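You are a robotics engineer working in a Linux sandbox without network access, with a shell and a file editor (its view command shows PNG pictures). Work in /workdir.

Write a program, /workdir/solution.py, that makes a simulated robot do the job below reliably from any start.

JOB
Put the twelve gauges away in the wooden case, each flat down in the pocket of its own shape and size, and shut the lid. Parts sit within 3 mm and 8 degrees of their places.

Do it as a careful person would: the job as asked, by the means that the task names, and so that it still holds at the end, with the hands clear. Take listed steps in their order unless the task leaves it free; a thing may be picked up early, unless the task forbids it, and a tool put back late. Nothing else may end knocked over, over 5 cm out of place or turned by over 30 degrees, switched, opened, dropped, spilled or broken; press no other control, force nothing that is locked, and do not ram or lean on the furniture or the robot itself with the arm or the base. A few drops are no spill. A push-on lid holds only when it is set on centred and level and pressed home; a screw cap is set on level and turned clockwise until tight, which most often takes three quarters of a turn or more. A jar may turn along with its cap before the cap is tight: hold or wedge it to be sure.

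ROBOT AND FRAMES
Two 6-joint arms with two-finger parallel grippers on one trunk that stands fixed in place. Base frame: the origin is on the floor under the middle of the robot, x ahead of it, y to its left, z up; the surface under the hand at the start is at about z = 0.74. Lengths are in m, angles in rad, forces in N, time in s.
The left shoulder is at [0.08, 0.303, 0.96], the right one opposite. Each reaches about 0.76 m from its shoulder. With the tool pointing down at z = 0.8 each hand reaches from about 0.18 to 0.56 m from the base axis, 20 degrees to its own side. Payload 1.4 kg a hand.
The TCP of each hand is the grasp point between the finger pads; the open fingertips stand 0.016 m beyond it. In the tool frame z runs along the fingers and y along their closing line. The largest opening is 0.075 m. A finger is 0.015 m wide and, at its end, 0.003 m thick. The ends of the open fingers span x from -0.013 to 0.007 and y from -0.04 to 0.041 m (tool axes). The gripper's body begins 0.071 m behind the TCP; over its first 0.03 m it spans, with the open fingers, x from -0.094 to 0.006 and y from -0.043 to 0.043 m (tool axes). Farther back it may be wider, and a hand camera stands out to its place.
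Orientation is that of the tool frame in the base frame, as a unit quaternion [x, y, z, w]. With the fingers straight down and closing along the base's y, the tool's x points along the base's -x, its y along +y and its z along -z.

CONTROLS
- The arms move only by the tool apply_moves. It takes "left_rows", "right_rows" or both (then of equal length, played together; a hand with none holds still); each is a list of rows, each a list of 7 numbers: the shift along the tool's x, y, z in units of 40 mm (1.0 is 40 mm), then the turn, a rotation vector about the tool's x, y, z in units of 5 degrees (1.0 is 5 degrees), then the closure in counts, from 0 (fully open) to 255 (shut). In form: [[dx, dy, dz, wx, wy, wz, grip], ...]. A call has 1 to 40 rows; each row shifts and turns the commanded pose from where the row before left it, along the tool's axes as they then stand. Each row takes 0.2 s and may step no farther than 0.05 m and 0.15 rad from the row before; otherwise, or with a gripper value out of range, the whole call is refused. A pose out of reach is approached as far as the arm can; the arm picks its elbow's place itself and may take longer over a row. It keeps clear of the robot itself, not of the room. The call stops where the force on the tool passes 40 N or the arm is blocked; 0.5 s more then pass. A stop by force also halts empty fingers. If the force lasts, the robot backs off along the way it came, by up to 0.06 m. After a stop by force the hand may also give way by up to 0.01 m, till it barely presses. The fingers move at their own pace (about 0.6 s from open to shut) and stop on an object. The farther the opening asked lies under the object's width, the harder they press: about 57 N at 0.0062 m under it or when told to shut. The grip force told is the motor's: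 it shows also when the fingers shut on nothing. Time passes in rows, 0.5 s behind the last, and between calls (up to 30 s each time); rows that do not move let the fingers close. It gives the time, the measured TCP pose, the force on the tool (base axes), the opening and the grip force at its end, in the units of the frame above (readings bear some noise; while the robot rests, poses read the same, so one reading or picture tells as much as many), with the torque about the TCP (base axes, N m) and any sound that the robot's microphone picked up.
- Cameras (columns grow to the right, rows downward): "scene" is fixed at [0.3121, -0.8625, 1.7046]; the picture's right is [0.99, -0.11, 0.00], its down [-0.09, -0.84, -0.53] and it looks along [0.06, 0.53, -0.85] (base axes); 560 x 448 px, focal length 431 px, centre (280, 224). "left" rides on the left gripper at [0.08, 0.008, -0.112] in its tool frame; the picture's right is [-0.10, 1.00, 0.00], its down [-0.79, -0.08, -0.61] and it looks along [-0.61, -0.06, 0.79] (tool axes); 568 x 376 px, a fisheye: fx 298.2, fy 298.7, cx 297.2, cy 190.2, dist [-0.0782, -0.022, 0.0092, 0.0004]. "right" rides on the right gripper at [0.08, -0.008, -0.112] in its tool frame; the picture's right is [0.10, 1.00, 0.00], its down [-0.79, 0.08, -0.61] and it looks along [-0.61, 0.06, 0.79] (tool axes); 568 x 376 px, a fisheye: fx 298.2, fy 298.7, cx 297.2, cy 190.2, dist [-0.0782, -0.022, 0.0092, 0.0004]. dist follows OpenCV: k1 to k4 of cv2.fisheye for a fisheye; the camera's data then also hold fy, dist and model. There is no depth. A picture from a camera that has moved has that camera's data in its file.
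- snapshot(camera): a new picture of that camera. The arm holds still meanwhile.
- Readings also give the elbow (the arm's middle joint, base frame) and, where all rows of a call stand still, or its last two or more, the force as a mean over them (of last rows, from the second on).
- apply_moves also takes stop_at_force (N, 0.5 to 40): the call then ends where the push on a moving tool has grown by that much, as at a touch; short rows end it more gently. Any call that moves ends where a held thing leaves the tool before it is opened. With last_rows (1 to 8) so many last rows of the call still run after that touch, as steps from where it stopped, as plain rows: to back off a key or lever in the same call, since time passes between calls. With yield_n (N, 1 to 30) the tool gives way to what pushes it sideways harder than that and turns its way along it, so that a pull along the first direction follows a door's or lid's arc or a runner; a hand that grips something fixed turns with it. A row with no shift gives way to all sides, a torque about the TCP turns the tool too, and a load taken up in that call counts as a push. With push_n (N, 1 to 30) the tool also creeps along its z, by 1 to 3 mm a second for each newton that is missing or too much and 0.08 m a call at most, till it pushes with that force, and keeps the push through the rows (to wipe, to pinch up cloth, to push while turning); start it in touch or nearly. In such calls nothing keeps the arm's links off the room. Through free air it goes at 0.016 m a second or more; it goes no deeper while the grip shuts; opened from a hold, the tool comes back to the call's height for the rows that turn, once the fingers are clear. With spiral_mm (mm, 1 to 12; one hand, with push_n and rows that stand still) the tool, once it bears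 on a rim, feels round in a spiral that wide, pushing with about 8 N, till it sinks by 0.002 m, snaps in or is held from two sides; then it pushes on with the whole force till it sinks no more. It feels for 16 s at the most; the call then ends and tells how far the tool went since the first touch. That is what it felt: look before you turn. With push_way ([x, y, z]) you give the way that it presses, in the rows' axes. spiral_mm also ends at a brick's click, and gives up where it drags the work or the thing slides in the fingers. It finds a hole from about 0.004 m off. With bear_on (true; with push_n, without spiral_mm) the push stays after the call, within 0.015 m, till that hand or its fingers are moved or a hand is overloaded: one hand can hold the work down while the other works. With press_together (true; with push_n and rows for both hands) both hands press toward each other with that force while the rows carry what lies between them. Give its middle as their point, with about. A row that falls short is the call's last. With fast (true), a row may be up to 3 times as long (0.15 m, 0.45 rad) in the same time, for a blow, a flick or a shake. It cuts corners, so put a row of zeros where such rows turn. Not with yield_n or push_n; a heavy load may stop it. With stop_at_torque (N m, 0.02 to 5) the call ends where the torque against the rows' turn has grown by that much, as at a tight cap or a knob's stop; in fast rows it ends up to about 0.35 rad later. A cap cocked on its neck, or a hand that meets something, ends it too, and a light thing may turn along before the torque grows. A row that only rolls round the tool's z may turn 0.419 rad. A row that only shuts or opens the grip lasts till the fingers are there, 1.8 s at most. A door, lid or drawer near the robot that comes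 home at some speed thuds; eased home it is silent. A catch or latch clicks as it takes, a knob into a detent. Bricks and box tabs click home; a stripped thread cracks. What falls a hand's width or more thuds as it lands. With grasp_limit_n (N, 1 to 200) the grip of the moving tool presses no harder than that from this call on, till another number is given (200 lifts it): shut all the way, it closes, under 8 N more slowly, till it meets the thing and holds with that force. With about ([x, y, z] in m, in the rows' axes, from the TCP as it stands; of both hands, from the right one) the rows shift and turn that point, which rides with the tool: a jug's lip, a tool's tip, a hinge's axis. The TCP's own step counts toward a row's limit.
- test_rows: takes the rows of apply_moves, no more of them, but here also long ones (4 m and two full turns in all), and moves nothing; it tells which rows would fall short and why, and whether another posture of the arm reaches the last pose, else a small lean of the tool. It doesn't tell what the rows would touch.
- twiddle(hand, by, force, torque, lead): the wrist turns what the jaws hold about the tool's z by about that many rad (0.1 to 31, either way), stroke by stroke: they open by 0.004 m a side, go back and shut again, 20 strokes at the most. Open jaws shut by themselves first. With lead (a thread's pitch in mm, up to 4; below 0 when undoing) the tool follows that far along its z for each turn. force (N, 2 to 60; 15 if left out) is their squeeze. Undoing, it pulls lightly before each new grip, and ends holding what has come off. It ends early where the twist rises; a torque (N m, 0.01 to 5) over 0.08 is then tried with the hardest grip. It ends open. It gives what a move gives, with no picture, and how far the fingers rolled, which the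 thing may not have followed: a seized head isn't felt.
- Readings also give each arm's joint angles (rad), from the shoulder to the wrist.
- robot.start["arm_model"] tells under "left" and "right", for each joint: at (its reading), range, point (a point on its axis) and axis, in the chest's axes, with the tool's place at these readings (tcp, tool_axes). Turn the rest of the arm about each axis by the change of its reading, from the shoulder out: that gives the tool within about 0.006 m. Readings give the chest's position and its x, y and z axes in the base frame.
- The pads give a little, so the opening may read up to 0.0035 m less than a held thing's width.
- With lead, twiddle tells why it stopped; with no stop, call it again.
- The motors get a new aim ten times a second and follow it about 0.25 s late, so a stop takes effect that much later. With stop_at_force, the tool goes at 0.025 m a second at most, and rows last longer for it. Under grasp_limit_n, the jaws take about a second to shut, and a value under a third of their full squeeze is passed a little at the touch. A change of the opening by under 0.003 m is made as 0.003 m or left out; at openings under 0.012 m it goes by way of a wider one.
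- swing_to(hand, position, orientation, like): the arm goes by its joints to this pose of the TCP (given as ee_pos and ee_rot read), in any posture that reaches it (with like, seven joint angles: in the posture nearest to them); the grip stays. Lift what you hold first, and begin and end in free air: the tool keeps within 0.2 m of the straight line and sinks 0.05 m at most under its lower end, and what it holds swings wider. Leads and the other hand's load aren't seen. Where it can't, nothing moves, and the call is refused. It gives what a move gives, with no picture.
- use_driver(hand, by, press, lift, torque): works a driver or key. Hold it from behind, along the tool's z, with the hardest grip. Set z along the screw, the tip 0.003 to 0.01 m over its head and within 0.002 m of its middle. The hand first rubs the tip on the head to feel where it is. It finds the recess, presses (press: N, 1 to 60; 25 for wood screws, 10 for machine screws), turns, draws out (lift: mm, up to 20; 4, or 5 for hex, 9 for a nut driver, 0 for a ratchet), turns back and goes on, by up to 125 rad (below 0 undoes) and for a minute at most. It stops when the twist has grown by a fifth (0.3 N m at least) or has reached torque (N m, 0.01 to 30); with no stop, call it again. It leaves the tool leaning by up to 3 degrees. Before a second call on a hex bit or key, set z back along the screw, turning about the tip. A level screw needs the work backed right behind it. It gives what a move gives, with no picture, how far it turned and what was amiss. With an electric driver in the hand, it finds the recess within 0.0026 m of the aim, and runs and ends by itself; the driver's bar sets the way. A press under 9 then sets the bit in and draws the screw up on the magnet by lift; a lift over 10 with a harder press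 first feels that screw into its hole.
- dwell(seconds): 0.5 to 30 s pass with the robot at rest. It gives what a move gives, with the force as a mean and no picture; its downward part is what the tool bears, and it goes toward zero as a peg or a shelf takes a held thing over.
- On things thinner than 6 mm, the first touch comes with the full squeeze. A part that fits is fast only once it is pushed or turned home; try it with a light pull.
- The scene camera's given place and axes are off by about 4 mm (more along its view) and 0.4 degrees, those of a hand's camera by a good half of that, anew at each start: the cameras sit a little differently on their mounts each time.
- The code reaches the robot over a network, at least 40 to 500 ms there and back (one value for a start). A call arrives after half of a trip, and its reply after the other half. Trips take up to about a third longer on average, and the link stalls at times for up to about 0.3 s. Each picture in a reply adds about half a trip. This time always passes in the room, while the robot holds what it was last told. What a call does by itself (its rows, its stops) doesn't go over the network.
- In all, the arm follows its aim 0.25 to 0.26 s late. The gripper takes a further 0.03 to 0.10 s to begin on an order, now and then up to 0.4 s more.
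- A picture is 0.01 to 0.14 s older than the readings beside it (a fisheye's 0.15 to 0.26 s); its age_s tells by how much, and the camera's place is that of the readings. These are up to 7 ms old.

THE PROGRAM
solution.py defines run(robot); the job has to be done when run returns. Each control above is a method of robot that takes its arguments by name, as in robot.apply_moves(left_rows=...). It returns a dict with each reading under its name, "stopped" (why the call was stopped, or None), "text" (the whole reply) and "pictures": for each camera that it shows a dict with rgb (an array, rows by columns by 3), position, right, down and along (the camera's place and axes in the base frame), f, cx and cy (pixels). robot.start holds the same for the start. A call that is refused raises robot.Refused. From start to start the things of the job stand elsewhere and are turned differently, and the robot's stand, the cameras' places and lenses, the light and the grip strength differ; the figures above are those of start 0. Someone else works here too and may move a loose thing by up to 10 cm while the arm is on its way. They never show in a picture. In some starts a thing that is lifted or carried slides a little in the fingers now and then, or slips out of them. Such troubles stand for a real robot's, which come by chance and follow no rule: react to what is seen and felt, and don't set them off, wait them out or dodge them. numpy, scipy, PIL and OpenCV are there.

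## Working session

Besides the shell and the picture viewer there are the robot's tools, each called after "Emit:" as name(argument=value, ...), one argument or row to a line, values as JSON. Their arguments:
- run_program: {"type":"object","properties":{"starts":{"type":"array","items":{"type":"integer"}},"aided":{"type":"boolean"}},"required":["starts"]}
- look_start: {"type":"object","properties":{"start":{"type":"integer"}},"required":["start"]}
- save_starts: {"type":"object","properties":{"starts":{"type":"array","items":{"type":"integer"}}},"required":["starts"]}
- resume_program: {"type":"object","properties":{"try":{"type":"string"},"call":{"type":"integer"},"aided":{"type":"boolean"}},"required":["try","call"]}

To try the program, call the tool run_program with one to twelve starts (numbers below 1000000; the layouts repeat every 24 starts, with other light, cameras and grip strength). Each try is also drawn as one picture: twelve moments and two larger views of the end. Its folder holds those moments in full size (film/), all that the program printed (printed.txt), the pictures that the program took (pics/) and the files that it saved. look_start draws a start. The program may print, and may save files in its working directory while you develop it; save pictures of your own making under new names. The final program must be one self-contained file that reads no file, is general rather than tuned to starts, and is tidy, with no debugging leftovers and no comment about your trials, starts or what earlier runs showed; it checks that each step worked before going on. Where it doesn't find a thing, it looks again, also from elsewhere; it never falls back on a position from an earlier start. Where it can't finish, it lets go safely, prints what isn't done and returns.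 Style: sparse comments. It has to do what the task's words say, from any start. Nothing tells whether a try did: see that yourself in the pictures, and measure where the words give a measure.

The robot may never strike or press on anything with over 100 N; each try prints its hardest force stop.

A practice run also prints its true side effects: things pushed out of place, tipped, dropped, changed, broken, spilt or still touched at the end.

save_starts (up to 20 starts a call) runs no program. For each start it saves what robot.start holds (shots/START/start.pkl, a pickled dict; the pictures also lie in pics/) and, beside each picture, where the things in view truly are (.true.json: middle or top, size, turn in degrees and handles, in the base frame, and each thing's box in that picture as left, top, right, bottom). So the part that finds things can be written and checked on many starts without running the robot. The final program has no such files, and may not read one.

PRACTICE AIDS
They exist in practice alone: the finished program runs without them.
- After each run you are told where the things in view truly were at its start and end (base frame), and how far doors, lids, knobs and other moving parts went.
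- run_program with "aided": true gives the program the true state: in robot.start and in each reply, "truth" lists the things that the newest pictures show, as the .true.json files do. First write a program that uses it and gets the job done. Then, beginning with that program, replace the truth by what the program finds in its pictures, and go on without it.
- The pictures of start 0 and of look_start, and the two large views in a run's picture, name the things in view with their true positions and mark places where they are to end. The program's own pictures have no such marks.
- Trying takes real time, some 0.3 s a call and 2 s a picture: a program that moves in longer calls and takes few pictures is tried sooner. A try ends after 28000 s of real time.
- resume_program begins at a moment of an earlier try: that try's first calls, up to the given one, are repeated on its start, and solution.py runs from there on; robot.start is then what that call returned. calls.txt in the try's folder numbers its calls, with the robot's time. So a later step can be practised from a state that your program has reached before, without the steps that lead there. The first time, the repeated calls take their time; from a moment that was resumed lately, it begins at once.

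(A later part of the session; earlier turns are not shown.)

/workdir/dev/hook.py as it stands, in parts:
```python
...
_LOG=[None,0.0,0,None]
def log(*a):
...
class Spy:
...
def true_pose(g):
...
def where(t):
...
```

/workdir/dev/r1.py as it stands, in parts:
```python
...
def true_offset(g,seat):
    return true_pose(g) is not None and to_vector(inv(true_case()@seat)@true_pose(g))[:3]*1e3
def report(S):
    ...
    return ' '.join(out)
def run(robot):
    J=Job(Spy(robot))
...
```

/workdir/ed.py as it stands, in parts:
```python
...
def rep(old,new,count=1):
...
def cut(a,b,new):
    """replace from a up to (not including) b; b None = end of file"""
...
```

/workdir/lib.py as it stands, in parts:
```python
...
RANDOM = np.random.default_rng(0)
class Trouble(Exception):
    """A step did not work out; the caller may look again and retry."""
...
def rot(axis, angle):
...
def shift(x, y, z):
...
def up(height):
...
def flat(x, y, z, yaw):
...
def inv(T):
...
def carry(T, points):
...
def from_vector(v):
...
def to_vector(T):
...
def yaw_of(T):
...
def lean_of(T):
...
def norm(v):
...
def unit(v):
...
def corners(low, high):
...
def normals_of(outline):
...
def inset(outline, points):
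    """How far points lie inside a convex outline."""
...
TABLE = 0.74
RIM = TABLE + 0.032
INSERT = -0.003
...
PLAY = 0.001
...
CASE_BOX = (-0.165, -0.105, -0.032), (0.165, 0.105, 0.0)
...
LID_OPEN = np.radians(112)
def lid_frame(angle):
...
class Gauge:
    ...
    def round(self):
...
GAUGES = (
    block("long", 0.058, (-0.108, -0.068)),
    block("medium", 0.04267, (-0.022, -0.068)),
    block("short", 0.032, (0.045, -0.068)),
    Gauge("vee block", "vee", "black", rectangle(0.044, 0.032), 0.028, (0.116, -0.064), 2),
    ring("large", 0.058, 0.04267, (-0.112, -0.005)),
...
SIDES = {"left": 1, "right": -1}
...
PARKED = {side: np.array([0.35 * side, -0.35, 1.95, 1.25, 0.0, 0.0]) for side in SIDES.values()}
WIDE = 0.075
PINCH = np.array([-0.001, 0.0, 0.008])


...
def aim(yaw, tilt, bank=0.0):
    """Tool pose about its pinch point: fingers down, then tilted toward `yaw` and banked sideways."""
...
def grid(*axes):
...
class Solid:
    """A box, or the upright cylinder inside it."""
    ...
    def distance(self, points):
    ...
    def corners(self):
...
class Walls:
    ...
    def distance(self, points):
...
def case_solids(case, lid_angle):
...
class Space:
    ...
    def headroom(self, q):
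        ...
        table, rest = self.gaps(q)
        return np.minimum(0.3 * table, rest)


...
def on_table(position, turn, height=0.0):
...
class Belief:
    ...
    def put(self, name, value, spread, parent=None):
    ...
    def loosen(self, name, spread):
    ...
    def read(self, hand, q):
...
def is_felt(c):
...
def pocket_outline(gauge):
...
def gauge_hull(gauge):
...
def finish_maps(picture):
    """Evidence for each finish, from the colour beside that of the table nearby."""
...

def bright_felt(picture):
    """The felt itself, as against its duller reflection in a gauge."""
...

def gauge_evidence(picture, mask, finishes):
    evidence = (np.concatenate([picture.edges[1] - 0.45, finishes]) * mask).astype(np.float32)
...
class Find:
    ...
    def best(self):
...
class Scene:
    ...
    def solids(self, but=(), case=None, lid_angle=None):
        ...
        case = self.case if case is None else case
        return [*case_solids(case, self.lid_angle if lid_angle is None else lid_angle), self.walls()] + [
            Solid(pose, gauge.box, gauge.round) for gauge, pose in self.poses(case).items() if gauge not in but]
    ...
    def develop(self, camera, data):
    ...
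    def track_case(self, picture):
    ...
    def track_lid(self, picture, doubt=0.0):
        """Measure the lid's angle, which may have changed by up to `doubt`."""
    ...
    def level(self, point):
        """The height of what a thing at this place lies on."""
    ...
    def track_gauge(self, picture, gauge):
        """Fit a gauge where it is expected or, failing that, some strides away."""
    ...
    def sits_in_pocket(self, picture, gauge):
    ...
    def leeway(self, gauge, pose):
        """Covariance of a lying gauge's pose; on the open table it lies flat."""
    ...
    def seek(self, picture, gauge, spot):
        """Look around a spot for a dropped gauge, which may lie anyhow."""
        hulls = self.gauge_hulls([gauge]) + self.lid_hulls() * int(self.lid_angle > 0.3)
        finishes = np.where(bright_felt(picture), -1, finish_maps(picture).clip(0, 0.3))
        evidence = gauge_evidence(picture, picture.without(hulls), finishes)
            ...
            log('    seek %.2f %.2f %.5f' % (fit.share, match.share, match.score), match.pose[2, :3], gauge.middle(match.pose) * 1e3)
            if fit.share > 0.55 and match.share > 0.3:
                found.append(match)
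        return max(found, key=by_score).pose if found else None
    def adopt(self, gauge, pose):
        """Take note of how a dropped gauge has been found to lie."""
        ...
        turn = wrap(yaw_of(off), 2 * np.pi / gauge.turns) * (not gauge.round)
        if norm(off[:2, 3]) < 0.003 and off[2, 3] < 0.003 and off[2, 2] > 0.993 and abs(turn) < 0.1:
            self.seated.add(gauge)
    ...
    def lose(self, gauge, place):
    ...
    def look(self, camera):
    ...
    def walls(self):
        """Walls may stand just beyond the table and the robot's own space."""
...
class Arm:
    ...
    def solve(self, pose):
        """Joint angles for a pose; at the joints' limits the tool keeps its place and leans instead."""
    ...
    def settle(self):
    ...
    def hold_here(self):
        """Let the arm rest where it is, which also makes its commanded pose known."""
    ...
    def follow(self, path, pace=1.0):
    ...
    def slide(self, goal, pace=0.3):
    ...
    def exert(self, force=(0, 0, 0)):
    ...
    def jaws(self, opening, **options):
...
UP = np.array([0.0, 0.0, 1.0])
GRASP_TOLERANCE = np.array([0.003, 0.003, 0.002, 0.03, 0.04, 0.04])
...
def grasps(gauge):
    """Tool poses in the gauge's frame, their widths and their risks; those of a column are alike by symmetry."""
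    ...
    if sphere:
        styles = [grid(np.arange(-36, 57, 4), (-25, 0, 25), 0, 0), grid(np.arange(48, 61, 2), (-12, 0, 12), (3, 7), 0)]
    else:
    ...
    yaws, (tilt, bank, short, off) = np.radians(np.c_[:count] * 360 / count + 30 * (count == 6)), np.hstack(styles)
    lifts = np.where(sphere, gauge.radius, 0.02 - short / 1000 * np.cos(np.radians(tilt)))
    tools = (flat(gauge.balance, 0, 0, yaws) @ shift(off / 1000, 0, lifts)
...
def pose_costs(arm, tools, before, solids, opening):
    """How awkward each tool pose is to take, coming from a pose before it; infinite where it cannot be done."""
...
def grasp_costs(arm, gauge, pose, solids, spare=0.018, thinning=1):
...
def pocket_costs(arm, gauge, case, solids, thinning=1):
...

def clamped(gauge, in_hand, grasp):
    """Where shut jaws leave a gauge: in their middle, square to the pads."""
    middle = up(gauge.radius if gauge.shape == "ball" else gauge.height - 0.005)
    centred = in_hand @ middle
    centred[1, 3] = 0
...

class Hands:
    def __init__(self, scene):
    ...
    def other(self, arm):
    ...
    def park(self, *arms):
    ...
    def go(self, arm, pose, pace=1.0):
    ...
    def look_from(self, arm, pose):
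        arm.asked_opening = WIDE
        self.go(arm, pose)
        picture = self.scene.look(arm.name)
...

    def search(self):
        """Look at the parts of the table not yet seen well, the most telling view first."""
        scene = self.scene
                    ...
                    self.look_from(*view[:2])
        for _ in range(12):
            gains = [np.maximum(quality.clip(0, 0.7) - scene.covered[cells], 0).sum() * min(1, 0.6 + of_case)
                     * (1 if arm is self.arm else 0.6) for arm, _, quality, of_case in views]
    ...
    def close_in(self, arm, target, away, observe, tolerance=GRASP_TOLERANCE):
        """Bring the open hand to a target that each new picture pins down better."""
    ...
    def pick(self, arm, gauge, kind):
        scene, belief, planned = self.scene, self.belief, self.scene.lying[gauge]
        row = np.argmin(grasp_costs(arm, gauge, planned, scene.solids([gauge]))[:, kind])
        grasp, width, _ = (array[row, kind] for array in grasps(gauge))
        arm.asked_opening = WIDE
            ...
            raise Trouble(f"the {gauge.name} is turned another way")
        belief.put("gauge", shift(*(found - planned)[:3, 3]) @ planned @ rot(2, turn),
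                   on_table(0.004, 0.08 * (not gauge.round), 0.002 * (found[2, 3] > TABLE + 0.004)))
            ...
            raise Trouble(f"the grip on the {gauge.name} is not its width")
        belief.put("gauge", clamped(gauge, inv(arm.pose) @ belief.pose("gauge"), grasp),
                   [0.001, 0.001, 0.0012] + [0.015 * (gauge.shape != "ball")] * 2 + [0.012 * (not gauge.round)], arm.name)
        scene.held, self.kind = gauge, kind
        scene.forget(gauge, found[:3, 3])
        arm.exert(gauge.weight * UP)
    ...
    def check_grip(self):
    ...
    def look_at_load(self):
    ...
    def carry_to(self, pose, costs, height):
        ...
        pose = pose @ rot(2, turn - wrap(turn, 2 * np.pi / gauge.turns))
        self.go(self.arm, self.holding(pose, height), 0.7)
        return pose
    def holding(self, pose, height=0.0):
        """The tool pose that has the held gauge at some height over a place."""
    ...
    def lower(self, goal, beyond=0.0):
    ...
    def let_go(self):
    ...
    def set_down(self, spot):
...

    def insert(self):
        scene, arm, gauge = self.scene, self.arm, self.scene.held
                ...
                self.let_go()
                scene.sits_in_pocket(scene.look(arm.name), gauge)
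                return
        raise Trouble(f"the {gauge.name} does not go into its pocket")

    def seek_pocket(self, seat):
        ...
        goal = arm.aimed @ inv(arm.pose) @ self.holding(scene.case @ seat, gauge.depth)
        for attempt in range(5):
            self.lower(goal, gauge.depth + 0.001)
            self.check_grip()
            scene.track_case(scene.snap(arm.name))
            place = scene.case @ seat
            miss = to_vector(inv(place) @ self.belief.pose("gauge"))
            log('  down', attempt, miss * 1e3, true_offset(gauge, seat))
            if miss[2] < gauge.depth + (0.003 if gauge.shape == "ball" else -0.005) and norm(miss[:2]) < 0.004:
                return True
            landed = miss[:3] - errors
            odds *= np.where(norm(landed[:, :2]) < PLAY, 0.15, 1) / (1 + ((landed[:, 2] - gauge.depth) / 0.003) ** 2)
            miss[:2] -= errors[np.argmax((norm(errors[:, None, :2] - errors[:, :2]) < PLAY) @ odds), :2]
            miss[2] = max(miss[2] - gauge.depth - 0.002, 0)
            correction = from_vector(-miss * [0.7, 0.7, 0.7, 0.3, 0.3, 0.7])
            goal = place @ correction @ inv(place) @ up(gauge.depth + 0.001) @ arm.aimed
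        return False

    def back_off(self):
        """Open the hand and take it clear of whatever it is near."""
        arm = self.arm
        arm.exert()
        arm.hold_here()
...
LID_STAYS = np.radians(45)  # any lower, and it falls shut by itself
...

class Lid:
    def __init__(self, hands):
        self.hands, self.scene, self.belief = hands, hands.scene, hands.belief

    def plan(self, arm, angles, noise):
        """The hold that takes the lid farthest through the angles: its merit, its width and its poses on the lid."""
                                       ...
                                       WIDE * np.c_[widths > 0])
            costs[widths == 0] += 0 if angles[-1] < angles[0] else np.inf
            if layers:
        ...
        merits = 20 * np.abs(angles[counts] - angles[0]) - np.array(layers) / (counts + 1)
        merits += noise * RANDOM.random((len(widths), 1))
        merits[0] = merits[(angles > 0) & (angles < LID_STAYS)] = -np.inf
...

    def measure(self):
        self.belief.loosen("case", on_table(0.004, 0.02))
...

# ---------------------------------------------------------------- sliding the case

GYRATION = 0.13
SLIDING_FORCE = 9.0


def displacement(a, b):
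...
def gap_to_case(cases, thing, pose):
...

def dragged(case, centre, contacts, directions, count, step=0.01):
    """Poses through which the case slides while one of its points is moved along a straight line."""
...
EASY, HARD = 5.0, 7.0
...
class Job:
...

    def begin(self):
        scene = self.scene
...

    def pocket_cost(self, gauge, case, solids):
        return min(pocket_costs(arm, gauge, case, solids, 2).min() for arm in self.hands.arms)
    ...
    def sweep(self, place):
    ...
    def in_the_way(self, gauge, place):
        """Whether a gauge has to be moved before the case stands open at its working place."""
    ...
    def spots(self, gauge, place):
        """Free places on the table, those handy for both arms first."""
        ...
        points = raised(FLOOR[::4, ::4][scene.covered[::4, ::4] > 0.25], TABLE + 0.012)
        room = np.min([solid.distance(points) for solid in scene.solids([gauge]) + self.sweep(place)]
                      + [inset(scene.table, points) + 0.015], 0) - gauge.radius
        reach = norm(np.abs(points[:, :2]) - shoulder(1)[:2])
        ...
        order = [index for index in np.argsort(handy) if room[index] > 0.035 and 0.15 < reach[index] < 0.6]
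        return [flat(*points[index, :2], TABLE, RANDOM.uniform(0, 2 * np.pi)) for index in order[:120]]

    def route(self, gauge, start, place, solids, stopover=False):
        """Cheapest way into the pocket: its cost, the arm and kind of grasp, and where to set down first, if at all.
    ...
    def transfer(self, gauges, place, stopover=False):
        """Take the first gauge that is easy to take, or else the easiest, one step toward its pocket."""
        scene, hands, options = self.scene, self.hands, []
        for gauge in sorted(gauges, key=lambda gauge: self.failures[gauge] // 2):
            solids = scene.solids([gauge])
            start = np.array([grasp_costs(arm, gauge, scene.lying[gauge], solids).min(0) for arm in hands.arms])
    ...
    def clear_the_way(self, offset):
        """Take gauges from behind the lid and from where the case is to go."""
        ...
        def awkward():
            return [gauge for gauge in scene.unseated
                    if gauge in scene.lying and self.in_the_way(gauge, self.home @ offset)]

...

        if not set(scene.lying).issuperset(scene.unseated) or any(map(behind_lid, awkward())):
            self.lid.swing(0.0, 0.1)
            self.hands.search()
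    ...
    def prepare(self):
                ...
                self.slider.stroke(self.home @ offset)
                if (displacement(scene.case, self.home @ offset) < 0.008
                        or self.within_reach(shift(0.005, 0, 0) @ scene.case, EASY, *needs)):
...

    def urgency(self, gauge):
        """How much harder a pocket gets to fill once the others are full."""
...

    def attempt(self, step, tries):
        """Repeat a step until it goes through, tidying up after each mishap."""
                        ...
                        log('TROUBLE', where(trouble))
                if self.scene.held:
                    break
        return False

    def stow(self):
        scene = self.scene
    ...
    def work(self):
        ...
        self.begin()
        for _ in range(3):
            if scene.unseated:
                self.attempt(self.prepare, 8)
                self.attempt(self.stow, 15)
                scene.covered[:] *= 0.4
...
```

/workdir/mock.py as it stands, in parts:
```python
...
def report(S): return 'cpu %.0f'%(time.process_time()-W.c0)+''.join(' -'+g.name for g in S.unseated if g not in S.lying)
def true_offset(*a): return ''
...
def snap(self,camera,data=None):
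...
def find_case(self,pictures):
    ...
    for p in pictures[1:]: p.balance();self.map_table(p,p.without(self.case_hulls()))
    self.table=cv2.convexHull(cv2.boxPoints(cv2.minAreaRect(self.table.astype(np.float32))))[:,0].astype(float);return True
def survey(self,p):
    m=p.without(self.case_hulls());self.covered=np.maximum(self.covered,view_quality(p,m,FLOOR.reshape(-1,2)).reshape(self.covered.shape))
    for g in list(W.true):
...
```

```bash
cd /workdir && cat > e4.py <<'E'
from ed import *
rep("finishes = np.where(bright_felt(picture), -1, finish_maps(picture).clip(0, 0.3))","finishes = finish_maps(picture).clip(0, 0.3) - felt_map(picture)")
cut("def bright_felt(","def gauge_evidence(",'''def felt_map(picture):
    """Evidence for bare felt; what is duller may be its reflection in a gauge."""
    smooth = cv2.blur(picture.rgb, (3, 3))
    felt = is_felt(smooth)
    return felt * (0.3 + (smooth[..., 0] > 0.8 * np.median(np.r_[smooth[felt, 0], 0])))


''')
rep("match.share > 0.3:\n                found","match.share > 0.28:\n                found")
rep("off[2, 3] < 0.003 and off[2, 2] > 0.993","off[2, 3] < 0.004 and off[2, 2] > 0.995")
rep('''        return [*case_solids(case, self.lid_angle if lid_angle is None else lid_angle), self.walls()] + [''','''        lowered = up(INSERT * any(gauge in self.fallen for gauge in but)) @ case
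        return [*case_solids(lowered, self.lid_angle if lid_angle is None else lid_angle), self.walls()] + [''')
rep("np.minimum(0.3 * table, rest)","np.minimum(0.38 * table, rest)")
rep("PINCH = np.array([-0.001, 0.0, 0.008])","PINCH = np.array([-0.001, 0.0, 0.008])\nFINGERTIP = np.array([[-0.011, 0.0, 0.015], [0.006, 0.0, 0.015]])")
# grasps
rep("styles = [grid(np.arange(-36, 57, 4), (-25, 0, 25), 0, 0), grid(np.arange(48, 61, 2), (-12, 0, 12), (3, 7), 0)]",
    "styles = [grid(np.arange(-36, 57, 4), (-25, 0, 25), 0, 0), grid((-12, 12), 0, 4, 0),\n                  grid(np.arange(48, 61, 2), (-12, 0, 12), (3, 7), 0)]")
rep("gauge.radius, 0.02 - short","gauge.radius, 0.0215 - short")
rep('''    middle = up(gauge.radius if gauge.shape == "ball" else gauge.height - 0.005)
''','''    middle = up(gauge.height / 2)
''')
rep('''def clamped(''','''def laid(gauge, poses):
    """The poses, moved up or down till the gauge just touches the table."""
    return up(TABLE - carry(poses, gauge_hull(gauge))[..., 2].min(-1)) @ poses


def clamped(''')
rep('''    def search(self):
        """Look at the parts''','''    def look_at(self, spot):
        """A picture of a spot from above, taken from another side each time."""
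        yaw, tilt, back = grid(np.arange(-6, 7) * 0.4, np.arange(-2, 4) * 0.25, [0.1, 0.14, 0.2])
        tools = shift(*spot[:2], self.scene.level(spot)) @ aim(yaw, tilt) @ shift(0.02, 0, -back)
        costs = np.array([pose_costs(arm, tools, up(-0.02) @ tools, self.scene.solids(), WIDE) + (arm is not self.arm)
                          for arm in self.arms]) + 4 * tilt ** 2 + 15 * back + RANDOM.uniform(0, 4, len(tools))
        if costs.min() == np.inf:
            return self.scene.look("scene")
        side, index = np.unravel_index(costs.argmin(), costs.shape)
        return self.look_from(self.arms[side], tools[index])

    def find_lost(self, gauge, spots):
        scene = self.scene
        for spot in spots:
            pose = scene.seek(self.look_at(spot), gauge, spot)
            log('== seek', gauge.name, pose is not None and (pose[2, 2].round(2), true_offset(gauge, inv(scene.case) @ shift(*gauge.middle(pose)) @ up(-gauge.height / 2))))
            if pose is not None:
                scene.adopt(gauge, pose)
                return

    def search(self):
        """Look for missing gauges where they were lost, all over the table, and on the case."""
        scene = self.scene
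        for gauge, place in list(scene.lost.items()):
            self.find_lost(gauge, [place] * 2)
        self.search_table()
        for gauge in scene.lost.keys() - scene.certain:
            hunches = [scene.lying[gauge][:3, 3]] if gauge in scene.lying else []
            self.find_lost(gauge, [*hunches, *carry(scene.case, np.outer([-0.1, 0, 0.1], [1, 0, 0]))])

    def search_table(self):
        """Look at the parts''')
cut('''        grasp, width, _ = (array[row, kind]''','''        arm.asked_opening = WIDE
        away''','''        self.take(arm, gauge, *(array[row, kind] for array in grasps(gauge)[:2]))
        self.kind = kind

    def take(self, arm, gauge, grasp, width):
        scene, belief, planned, self.kind = self.scene, self.belief, self.scene.lying[gauge], None
''')
rep('''        scene, belief, planned = self.scene, self.belief, self.scene.lying[gauge]
        row = np.argmin(grasp_costs(arm, gauge, planned, scene.solids([gauge]))[:, kind])''','''        row = np.argmin(grasp_costs(arm, gauge, self.scene.lying[gauge], self.scene.solids([gauge]))[:, kind])''')
cut('''        belief.put("gauge", shift(*(found''','''        belief.put("gauge", clamped''','''        found = shift(*(found - planned)[:3, 3]) @ planned @ rot(2, turn)
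        belief.put("gauge", found, scene.leeway(gauge, found))
        if not scene.track_gauge(picture, gauge):
            scene.lose(gauge, gauge.middle(found))
            raise Trouble(f"the {gauge.name} is not to be seen")
        arm.asked_opening = min(WIDE, width + 0.02)
        self.close_in(arm, lambda: belief.pose("gauge") @ grasp, away, lambda view: scene.track_gauge(view, gauge))
        arm.jaws(0)
        log('  grip', (arm.opening - width) * 1e3)
        if not -0.0036 < arm.opening - width < 0.002:
            scene.lose(gauge, gauge.middle(found))
            raise Trouble(f"the grip on the {gauge.name} is not its width")
''')
rep('''        scene.held, self.kind = gauge, kind
''','''        scene.held = gauge
''')
rep("self.go(self.arm, self.holding(pose, height), 0.7)","self.go(self.arm, self.holding(pose, height), 0.35 if gauge.shape == \"ball\" else 0.7)")
rep('''    def insert(self):''','''    def landing_costs(self, arm, gauge, landings, holds, width):
        tools = landings[:, None] @ holds
        return pose_costs(arm, tools, up(0.02) @ tools, self.scene.solids([gauge]), width + 0.009)

    def lay_down(self, landing):
        """Leave the held gauge on the table in any attitude; it will have to be looked for."""
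        gauge = self.scene.held
        self.go(self.arm, self.holding(landing, 0.022), 0.7)
        self.look_at_load()
        self.lower(self.holding(landing), 0.002)
        self.let_go()
        self.scene.lose(gauge, gauge.middle(landing))

    def unload(self, spots):
        gauge, pose = self.scene.held, self.belief.pose("gauge")
        landings = laid(gauge, spots @ shift(*-gauge.middle(pose)) @ pose)
        costs = self.landing_costs(self.arm, gauge, landings, inv(pose) @ self.arm.pose, self.arm.opening)
        self.lay_down(landings[costs.argmin()])

    def turn_over(self, gauge, spots):
        """Give a toppled gauge most of a quarter turn toward its foot, or else bring it where that can be done."""
        pose = self.scene.lying[gauge]
        axes = np.vstack([np.eye(3), -np.eye(3)])
        top = axes[np.argmax(axes @ pose[2, :3])]
        axis = max((a for a in axes if not a @ top and not (a[0] and gauge.turns == 1)),
                   key=lambda a: np.cross(top, a) @ [0.3, 0, 1])
        frame = shift(gauge.balance, 0, gauge.height / 2)
        frame[:3, :3] = np.c_[np.cross(axis, top), axis, top]
        holds, width = frame @ aim(*grid([0, np.pi], np.radians(np.arange(-36, 57, 4)))), np.ptp(gauge_hull(gauge) @ axis)
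        landings = laid(gauge, np.vstack([spots[:30] @ rot(1, turn) @ inv(frame) for turn in (1.2, 0)]))
        costs = np.array([self.landing_costs(arm, gauge, pose[None], holds, width + 0.009)
                          + self.landing_costs(arm, gauge, landings, holds, width) for arm in self.arms])
        costs[:, len(landings) // 2:] += 12
        if costs.min() == np.inf:
            raise Trouble(f"the {gauge.name} cannot be turned over")
        side, landing, hold = np.unravel_index(costs.argmin(), costs.shape)
        log('== turn over', gauge.name, top, axis, landing, hold, costs.min())
        self.take(self.arms[side], gauge, holds[hold], width)
        self.lay_down(landings[landing])

    def insert(self):''')
rep('''                scene.sits_in_pocket(scene.look(arm.name), gauge)
                return
''','''                place = (scene.case @ seat)[:3, 3]
                if scene.sits_in_pocket(scene.look(arm.name), gauge) or scene.sits_in_pocket(self.look_at(place), gauge):
                    return
                scene.lose(gauge, place)
                break
''')
cut('''        for attempt in range(5):
            self.lower(goal, gauge.depth + 0.001)''','''    def back_off''','''        for attempt in range(5):
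            self.lower(goal, gauge.depth + 0.002)
            self.check_grip()
            scene.track_case(scene.snap(arm.name))
            place = scene.case @ seat
            miss = to_vector(inv(place) @ self.belief.pose("gauge"))
            landed = miss[:3] - errors
            propped = carry(arm.pose, FINGERTIP)[:, 2].min() < RIM + INSERT + 0.002
            fits = np.where(norm(landed[:, :2]) < PLAY, 0.8, 0.05)
            sunk = odds * fits * plausible(landed[:, 2], 0, 0.005 if propped else 0.002)
            odds = sunk + odds * (1 - fits) * plausible(landed[:, 2], gauge.depth - 0.002, gauge.depth)
            log('  down', attempt, miss * 1e3, true_offset(gauge, seat), propped, '%.2f' % (sunk.sum() / odds.sum()))
            if sunk.sum() > 0.8 * odds.sum() or gauge.shape == "ball" and norm(miss[:3] / [0.005, 0.005, 0.012]) < 1:
                return True
            miss[:2] -= errors[np.argmax((norm(errors[:, None, :2] - errors[:, :2]) < PLAY) @ odds), :2]
            miss[2] = max(miss[2] - gauge.depth - 0.002, 0)
            correction = from_vector(-miss * [0.7, 0.7, 0.7, 0.3, 0.3, 0.7])
            goal = place @ correction @ inv(place) @ up(gauge.depth + 0.002) @ arm.aimed
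        return False

''')
rep('''class Hands:''','''def plausible(heights, low, high):
    return 1 / (1 + ((heights - heights.clip(low, high)) / 0.001) ** 2) ** 2


class Hands:''')
# ---- lid
rep('''            costs[widths == 0] += 0 if angles[-1] < angles[0] else np.inf''','''            costs[widths == 0] += 0 if angles[-1] < angles[0] and not 0 < angle < LID_STAYS else np.inf''')
cut('''    def measure(self):''','''# ---------------------------------------------------------------- sliding''','''    def measure(self, doubt):
        self.belief.loosen("case", on_table(0.004, 0.02))
        seen = False
        for camera in ("scene", self.hands.arm.name):
            seen |= self.scene.track_lid(self.scene.look(camera), 0.05 if seen else doubt)
        return seen

    def angle_at(self, tool, hold):
        """The lid's angle, going by the place of the tool that has hold of it."""
        reached, shut = (carry(T, PINCH[None])[0] for T in (inv(self.scene.case @ lid_frame(0)) @ tool, hold))
        return np.angle(complex(*shut[1:]) / complex(*reached[1:]))

    def lead(self, arm, holds, end):
        case = self.scene.case
        path = arm.solve(case @ lid_frame(np.linspace(self.scene.lid_angle, end, len(holds))) @ holds)
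        if end == 0 and len(path) > 4:
            arm.follow(path[1:-2], 0.25)
            path = path[-3:]
        arm.follow(path[1:], 0.25 if end else 0.06)
        for _ in range(1 + (end > 0)):
            arm.settle()
            further = np.clip(end - self.angle_at(arm.pose, holds[-1]), -0.12, 0.12)
            log('  short', np.degrees(further), arm.opening)
            further = further if end else min(further - 0.025, 0)
            if abs(further) > 0.02:
                arm.follow([arm.solve(case @ lid_frame(further) @ inv(case @ lid_frame(0)) @ arm.aimed)], 0.06)

    def stroke(self, arm, width, angles, holds):
        scene = self.scene
        log('== lid', arm.name, np.degrees(angles[[0, -1]]), width, carry(holds[0], PINCH[None])[0] * 1e3)

        def first():
            return self.belief.pose("lid") @ holds[0]

        arm.asked_opening = WIDE * (width > 0)
        self.hands.go(arm, first() @ up(-0.04))
        picture = scene.look(arm.name)
        if not scene.track_lid(picture, 0.03 if self.sure else 0.8):
            scene.track_lid(picture, 2.0)
        if abs(scene.lid_angle - angles[0]) > 0.08:
            return
        self.sure = False
        try:
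            self.hands.close_in(arm, first, -first()[:3, 2], scene.track_lid, GRASP_TOLERANCE * [1, 2, 1.3, 3, 2, 2])
            arm.jaws(0)
            if abs(arm.opening - width) > 0.006:
                raise Trouble("the grip has missed the lid")
            self.lead(arm, holds if width else up(-0.01) @ holds, angles[-1])
            self.sure = abs(arm.opening - width) < 0.006
        finally:
            arm.hold_here()
            arm.jaws(WIDE * (width > 0))
            self.belief.value["lid"] = lid_frame(np.clip(self.angle_at(arm.pose, holds[-1]), 0, LID_OPEN))
            arm.slide(arm.pose @ up(-0.04), 0.2)
            self.sure &= self.measure(0.1 if self.sure else 2.0) or self.measure(2.0)

    def swing(self, target, tolerance):
        """Take the lid as near to an angle as the hands can."""
        for _ in range(5):
            start = np.clip(self.scene.lid_angle, 0, LID_OPEN)
            if abs(start - target) < tolerance:
                return
            angles = np.linspace(start, target, int(abs(target - start) / 0.09) + 2)
            merit, arm, width, holds = max((self.plan(arm, angles) for arm in self.hands.arms), key=lambda p: p[0])
            if merit == -np.inf:
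                return
            self.stroke(arm, width, angles[:len(holds)], holds)


''')
rep("def plan(self, arm, angles, noise):","def plan(self, arm, angles):")
rep("merits += noise * RANDOM.random((len(widths), 1))","merits += RANDOM.uniform(0, 0 if self.sure else 3, (len(widths), 1))")
rep('''class Lid:
    def __init__(self, hands):
        self.hands, self.scene, self.belief = hands, hands.scene, hands.belief
''','''class Lid:
    def __init__(self, hands):
        self.hands, self.scene, self.belief = hands, hands.scene, hands.belief
        self.sure = True
''')
# ---- slider
rep("SLIDING_FORCE = 9.0\n","SLIDING_FORCE = 10.0\nGRIP_LEVER = 0.04\nWRIST_SPRING = 220.0\n")
cut("def dragged(",None,'''def dragged(case, goal, centre, handles, count, step=0.01):
    """Poses through which each handle takes the case toward a goal, with no more twist than a grip bears."""
    levers = handles - centre
    twisting = np.c_[levers[:, 1], -levers[:, 0], np.full(len(levers), GYRATION)]
    limit, twisting = GRIP_LEVER / norm(twisting)[:, None], unit(twisting)
    poses = [np.broadcast_to(case @ shift(*centre), (len(levers), 4, 4))]
    for _ in range(count):
        wanted = unit(to_vector(inv(poses[-1]) @ goal @ shift(*centre))[:, [0, 1, 5]] * [1, 1, GYRATION])
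        twist = np.sum(wanted * twisting, 1, keepdims=True)
        borne = twist.clip(-limit, limit)
        x, y, turn = step * (borne * twisting + np.sqrt(1 - borne ** 2) * unit(wanted - twist * twisting)).T
        poses.append(poses[-1] @ flat(x, y, 0, turn / GYRATION))
    return np.stack(poses, 1) @ shift(*-centre)


class Slider:
    """Slides the open case, pinched between its outside and the wall of an empty pocket."""

    def __init__(self, hands):
        self.hands, self.scene, self.belief = hands, hands.scene, hands.belief
        self.failures = 0

    def handles(self):
        """The frame of each pinch, its width and its risk."""
        for gauge in self.scene.unseated:
            outline = pocket_outline(gauge)
            for corner, normal, length in zip(outline, normals_of(outline), norm(np.roll(outline, -1, 0) - outline)):
                width = np.abs(normal) @ CASE_BOX[1][:2] - normal @ corner
                if np.abs(normal).max() > 0.999 and normal[1] < 0.5 and width < 0.035:
                    middle = gauge.pocket + normal * (normal @ (corner - gauge.pocket) + width / 2)
                    yield flat(*middle, 0, np.arctan2(-normal[0], normal[1])), width, 2.0 * (length < 0.03)

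    def fits(self, poses):
        """Whether the case may stand at these poses."""
        fine = inset(self.scene.table, carry(poses, corners(*CASE_BOX))).min(-1) > -0.03
        for gauge, pose in self.scene.lying.items():
            fine &= gap_to_case(poses, gauge, pose) > min(0.01, gap_to_case(self.scene.case, gauge, pose))
        return fine

    def posture(self, frame, width, poses):
        """The cost, the arm and the tool's pose on the case that suit a stroke best."""
        yaw, tilt = grid([0, np.pi], np.arange(-4, 8) * 0.11)
        holds = frame @ aim(yaw, tilt)
        holds = up(-0.0105 - carry(holds, FINGERTIP)[..., 2].min(1)) @ holds
        costs = (tilt / 0.5) ** 2 + RANDOM.uniform(0, 3 * self.failures, (2, 1))
        for pose in poses[[0, len(poses) // 2, -1]]:
            solids = [Solid(up(-0.02) @ pose, CASE_BOX), *self.scene.solids(case=pose)[1:]]
            costs += [pose_costs(arm, pose @ holds, up(0.03) @ pose @ holds, solids, width + 0.016) / 3
                      for arm in self.hands.arms]
        side, index = np.unravel_index(costs.argmin(), costs.shape)
        return costs.min(), self.hands.arms[side], holds[index]

    def plan(self, goal):
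        scene, options = self.scene, []
        for frame, width, risk in self.handles():
            poses = dragged(scene.case, goal, np.array([0, 0.02, 0]), frame[None, :3, 3], 18)[0]
            gains = displacement(scene.case, goal) - displacement(poses, goal) - 0.002 * np.arange(len(poses))
            gains[1:] *= np.cumprod(self.fits(poses[1:]))
            for last in range(gains.argmax(), 0, -3):
                cost, arm, hold = self.posture(frame, width, poses[:last + 1])
                if cost < np.inf:
                    options.append((gains[last] * np.exp(-0.1 * (cost + risk)), arm, hold, width, poses[1:last + 1]))
        if not options:
            raise Trouble("the case cannot be slid any nearer to its goal")
        return max(options, key=lambda option: option[0])[1:]

    def drag(self, arm, tools):
        """Lead the tool through poses, pulling harder for as long as it lags."""
        weight = sum(gauge.weight for gauge in self.scene.seated)
        force = 0.6 * (SLIDING_FORCE + weight) * unit((tools[0] - arm.pose)[:3, 3] * [1, 1, 0])
        for index in range(len(tools) + 8):
            tool = tools[min(index, len(tools) - 1)]
            arm.exert(force * min(1, 28 / norm(force)))
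            arm.follow([arm.solve(tool)], 0.1)
            lag = (tool - arm.pose)[:3, 3] * [1, 1, 0]
            log('  drag', force, (tool - arm.pose)[:3, 3] * 1e3, to_vector(inv(tool) @ arm.pose)[3:] * 1e3, arm.opening)
            force += WRIST_SPRING * lag
            if index >= len(tools) - 1 and norm(lag) < 0.005:
                return

    def stroke(self, goal):
        scene, hands = self.scene, self.hands
        arm, hold, width, path = self.plan(goal)
        path = inv(scene.case) @ path
        log('== slide', arm.name, carry(hold, PINCH[None])[0] * 1e3, '%.0f' % np.degrees(lean_of(hold)), len(path), 'expect', to_vector(path[-1])[[0, 1, 5]] * 1e3, 'goal', to_vector(inv(scene.case) @ goal)[[0, 1, 5]] * 1e3)
        self.failures += 1
        arm.asked_opening = width + 0.016
        hands.go(arm, up(0.035) @ scene.case @ hold)
        scene.look(arm.name)
        hands.close_in(arm, lambda: scene.case @ hold, UP, lambda picture: None)
        arm.jaws(0)
        if abs(arm.opening - width) > 0.004:
            raise Trouble("the grip has missed the case")
        start, hold = scene.case, inv(scene.case) @ arm.pose
        try:
            self.drag(arm, start @ path @ hold)
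        finally:
            arm.exert()
            arm.hold_here()
            turned = rot(2, yaw_of(arm.pose @ inv(hold)))
            self.belief.value["case"] = shift(*(arm.pose - turned @ hold)[:2, 3], RIM) @ turned
            self.belief.loosen("case", on_table(0.01, 0.08))
            arm.jaws(width + 0.014)
            arm.slide(up(0.035) @ arm.pose, 0.2)
            for camera in ("scene", arm.name):
                scene.look(camera)
        log('  moved', to_vector(inv(start) @ scene.case)[[0, 1, 5]] * 1e3)
        if displacement(scene.case, goal) > displacement(start, goal) - 0.002:
            raise Trouble("the case has not come any nearer to its goal")
        self.failures = 0
''')
# ---- job
cut("    def begin(self):","    def pocket_cost(",'''    def near_home(self):
        off = inv(self.home) @ self.scene.case
        return norm(off[:2, 3]) < 0.033 and abs(yaw_of(off)) < 0.33

    def begin(self):
        """Find the case, if need be with the hands raised and turned to other parts of the table."""
        scene, cameras = self.scene, ("scene", *SIDES)
        pictures = [scene.develop(camera, scene.robot.start["pictures"][camera]) for camera in cameras]
        for arm in self.hands.arms:
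            arm.hold_here()
        swings = [0.0, 0.6, -0.5]
        while not scene.find_case(pictures):
            if not swings:
                raise Trouble("the case is not to be seen")
            swing = swings.pop(0) * np.eye(6)[0]
            for arm in self.hands.arms:
                arm.follow([PARKED[arm.side] + arm.side * swing], 0.5)
            pictures = [scene.snap(camera) for camera in cameras]
        scene.track_lid(pictures[0], 0.3)
        for picture in pictures:
            scene.survey(picture)

''')
rep("scene.solids([gauge]) + self.sweep(place)]\n                      + [inset(scene.table, points) + 0.015], 0) - gauge.radius",
    "solids] + [inset(scene.table, points) + 0.015], 0) - gauge.radius")
rep("        room = np.min([solid.distance(points)","        solids = scene.solids([gauge]) + self.sweep(place) + ([] if self.near_home() else self.sweep(self.home))\n        room = np.min([solid.distance(points)")
rep('''        return [flat(*points[index, :2], TABLE, RANDOM.uniform(0, 2 * np.pi)) for index in order[:120]]''','''        if not order:
            raise Trouble(f"there is no place to set the {gauge.name} down")
        return flat(*points[order, :2].T, TABLE, RANDOM.uniform(0, 2 * np.pi, len(order)))[:120]''')
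rep('''        for gauge in sorted(gauges, key=lambda gauge: self.failures[gauge] // 2):
''','''        for gauge in sorted(gauges, key=lambda gauge: (self.failures[gauge] - 3 * (gauge in scene.fallen)) // 2):
            if scene.lying[gauge][2, 2] < 0.6 and self.failures[gauge] < 8:
                self.failures[gauge] += 1
                hands.turn_over(gauge, self.spots(gauge, place))
                return True
''')
rep('''if gauge in scene.lying and self.in_the_way(gauge, self.home @ offset)]''','''if gauge in scene.fallen or gauge in scene.lying and self.in_the_way(gauge, self.home @ offset)]''')
rep('''        if not set(scene.lying).issuperset(scene.unseated) or any(map(behind_lid, awkward())):
            self.lid''','''        for _ in range(3):
            self.transfer(list(scene.fallen), self.home @ offset, stopover=True)
        if not {*scene.lying, *scene.lost}.issuperset(scene.unseated) or any(map(behind_lid, awkward())):
            self.lid''')
rep("for _ in range(12):\n                self.slider.stroke","for _ in range(6):\n                self.slider.stroke")
rep("self.home @ offset) < 0.008","self.home @ offset) < 0.012")
cut("    def urgency(","    def attempt(",'''    def crowded_costs(self, gauge, case):
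        """How hard it is for each arm to fill a pocket once the others are full."""
        solids = self.scene.solids(GAUGES, case)
        solids += [Solid(case @ other.seat, other.box, other.round) for other in GAUGES if other is not gauge]
        return np.array([min(pocket_costs(arm, gauge, case, solids, 2).min(), 12) for arm in self.hands.arms])

    def urgency(self, gauge):
        case, solids = self.scene.case, self.scene.solids(self.scene.unseated)
        now = np.array([min(pocket_costs(arm, gauge, case, solids, 2).min(), 12) for arm in self.hands.arms])
        later = self.crowded_costs(gauge, case)
        return 3 * later.min() - 2.5 * now.min() + np.sum(later - now)

    def recover(self):
        """Get back to empty hands that are clear of everything."""
        scene, hands, gauge = self.scene, self.hands, self.scene.held
        if gauge and hands.arm.opening < 0.015:
            scene.held = None
            scene.lose(gauge, hands.arm.pose[:3, 3])
        if not scene.held:
            hands.back_off()
            return
        hands.arm.slide(up(0.015) @ hands.arm.pose)
        start, spot = np.full((2, grasps(gauge)[1].shape[1]), np.inf), None
        if hands.kind is not None:
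            start[hands.arms.index(hands.arm), hands.kind] = 0
            spot = self.route(gauge, start, scene.case, scene.solids(), stopover=True)[3]
        if spot is None:
            hands.unload(self.spots(gauge, scene.case))
        else:
            hands.set_down(spot)

''')
cut("    def stow(self):",None,'''    def stow(self, gauges):
        scene = self.scene
        for _ in range(40 * (scene.lid_angle > 1.4)):
            if not set(scene.lying).issuperset(scene.unseated):
                self.hands.search()
            due = [gauge for gauge in dict.fromkeys([*gauges, *scene.fallen]) if gauge in scene.lying]
            if not self.transfer(due, scene.case):
                return

    def slide_home(self):
        self.hands.search()
        self.clear_the_way(np.eye(4))
        for _ in range(6):
            if not self.near_home():
                self.slider.stroke(self.home)

    def fill(self):
        """Fill the far pockets while the case is drawn near, and the others once it is back in its place."""
        self.attempt(self.prepare, 12)
        if not self.near_home():
            far = [gauge for gauge in self.order if self.crowded_costs(gauge, self.home).min() > HARD - 1]
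            log('== far', [gauge.name for gauge in far])
            self.attempt(lambda: self.stow(far), 12)
            self.attempt(self.slide_home, 5)
        self.attempt(lambda: self.stow(self.order), 20)

    def work(self):
        scene = self.scene
        self.begin()
        for _ in range(3):
            if scene.unseated:
                self.fill()
                scene.covered[:] *= 0.4
        if not any(scene.level(gauge.middle(pose)) > TABLE for gauge, pose in scene.fallen.items()):
            self.attempt(lambda: self.lid.swing(0.0, 0.04), 6)
        self.attempt(self.hands.park, 3)

    def give_up(self):
        """Lower what is still held onto whatever is under it, and take the hand away."""
        scene, arm = self.scene, self.hands.arm
        if scene.held:
            place = scene.belief.pose("gauge")[:3, 3]
            with contextlib.suppress(Trouble):
                arm.slide(up(scene.level(place) - place[2]) @ arm.pose, 0.1)
            self.hands.let_go()
            self.hands.park()

    def left_undone(self):
        scene = self.scene
        undone = [f"the {gauge.name} is not in its pocket" for gauge in scene.unseated]
        if scene.lid_angle > 0.04:
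            undone.append("the lid is not shut")
        if not self.near_home():
            undone.append("the case is not back in its place")
        return undone


def run(robot):
    job = Job(robot)
    try:
        job.work()
    except (Trouble, robot.Refused) as trouble:
        print("Giving up:", trouble)
        with contextlib.suppress(Trouble, robot.Refused):
            job.give_up()
    undone = job.left_undone()
    print("Not done: " + "; ".join(undone) if undone else "All twelve gauges are in their pockets and the lid is shut.")
''')
rep('''                step()
                return True
''','''                return step()
''')
rep('''                if self.scene.held:
                    break
        return False
''','''                if self.scene.held:
                    raise
''')
E
python3 e4.py; python3 - <<'E'
s=open('/workdir/dev/r1.py').read()
s=s[:s.index('def run(')].replace("true_pose(g) is not None and","true_pose(g) is not None and 'gauge case' in _LOG[3].truth and")+'''_run=run;_J=[];_ji=Job.__init__
def _jinit(s,r): _ji(s,r);_J.append(s)
Job.__init__=_jinit
def run(robot):
    try: _run(Spy(robot))
    except Exception: log('CRASH',_tb.format_exc());print('CRASH',len(_J[0].scene.seated))
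    J=_J[0];log('== end',len(J.scene.seated),np.degrees(J.scene.lid_angle),report(J.scene))
'''
open('/workdir/dev/r1.py','w').write(s)
E
python3 build.py dev/hook.py dev/r1.py; timeout 570 python3 mock.py 2 4 5 12 15 17 21 19 2>&1 | tail -12
```

```text
 2 seated 12 lid 0 off 3 t 1155 pics 153 cpu 79 moves 19 lid 6 slide 2 troubles 0 
 4 seated 12 lid 0 off 11 t 1117 pics 141 cpu 87 moves 17 lid 6 slide 2 troubles 0 
 5 seated 12 lid 0 off 11 t 945 pics 120 cpu 87 moves 16 lid 2 slide 2 troubles 0 
12 seated 12 lid 0 off 34 t 760 pics 101 cpu 30 moves 13 lid 1 slide 1 troubles 0 
15 seated 12 lid 0 off 4 t 784 pics 106 cpu 29 moves 14 lid 1 slide 2 troubles 0 
17 seated 12 lid 0 off 0 t 776 pics 102 cpu 36 moves 14 lid 2 slide 0 troubles 0 
21 seated 12 lid 46 off 11 t 1047 pics 132 cpu 101 moves 17 lid 3 slide 2 troubles 0 
19 seated 12 lid 46 off 0 t 844 pics 111 cpu 44 moves 15 lid 3 slide 0 troubles 0 
```

```bash
cd /workdir && ls && wc -l src/*.py dev/*.py
```

```text
build.py
dev
dv.py
e1.py
e2.py
e3.py
e4.py
ed.py
gv.py
ld.py
lg.py
lib.py
lv.py
mock.out
mock.py
mont.py
o1
o2
pics
plot.py
runs
seg.sh
shots
sid.py
solution.py
src
src_ctx4
start0
t1.py
t10.py
t10lib.py
t11.py
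t12.py
t13.py
t14.py
t15.py
t16.py
t17.py
t18.py
t19.py
t2.py
t20.py
t21.py
t22.py
t23.py
t24.py
t25.py
t26.py
t27.py
t28.py
t29.py
t3.py
t30.py
t31.py
t32.py
t33.py
t34.py
t35.py
t36.py
t37.py
t38.py
t39.py
t4.py
t40.py
t41.py
t5.py
t6.py
t7.py
t8.py
t9.py
tv.py
v
   202 src/a_geometry.py
   160 src/b_kinematics.py
   113 src/c_belief.py
   354 src/d_vision.py
   157 src/d_vision2.py
   370 src/e_scene.py
   221 src/f_arm.py
   376 src/g_handling.py
   245 src/h_case.py
   312 src/i_job.py
    26 dev/c0.py
    50 dev/hook.py
    54 dev/k0.py
    19 dev/r1.py
    21 dev/r2.py
    77 dev/trk.py
  2757 total
```

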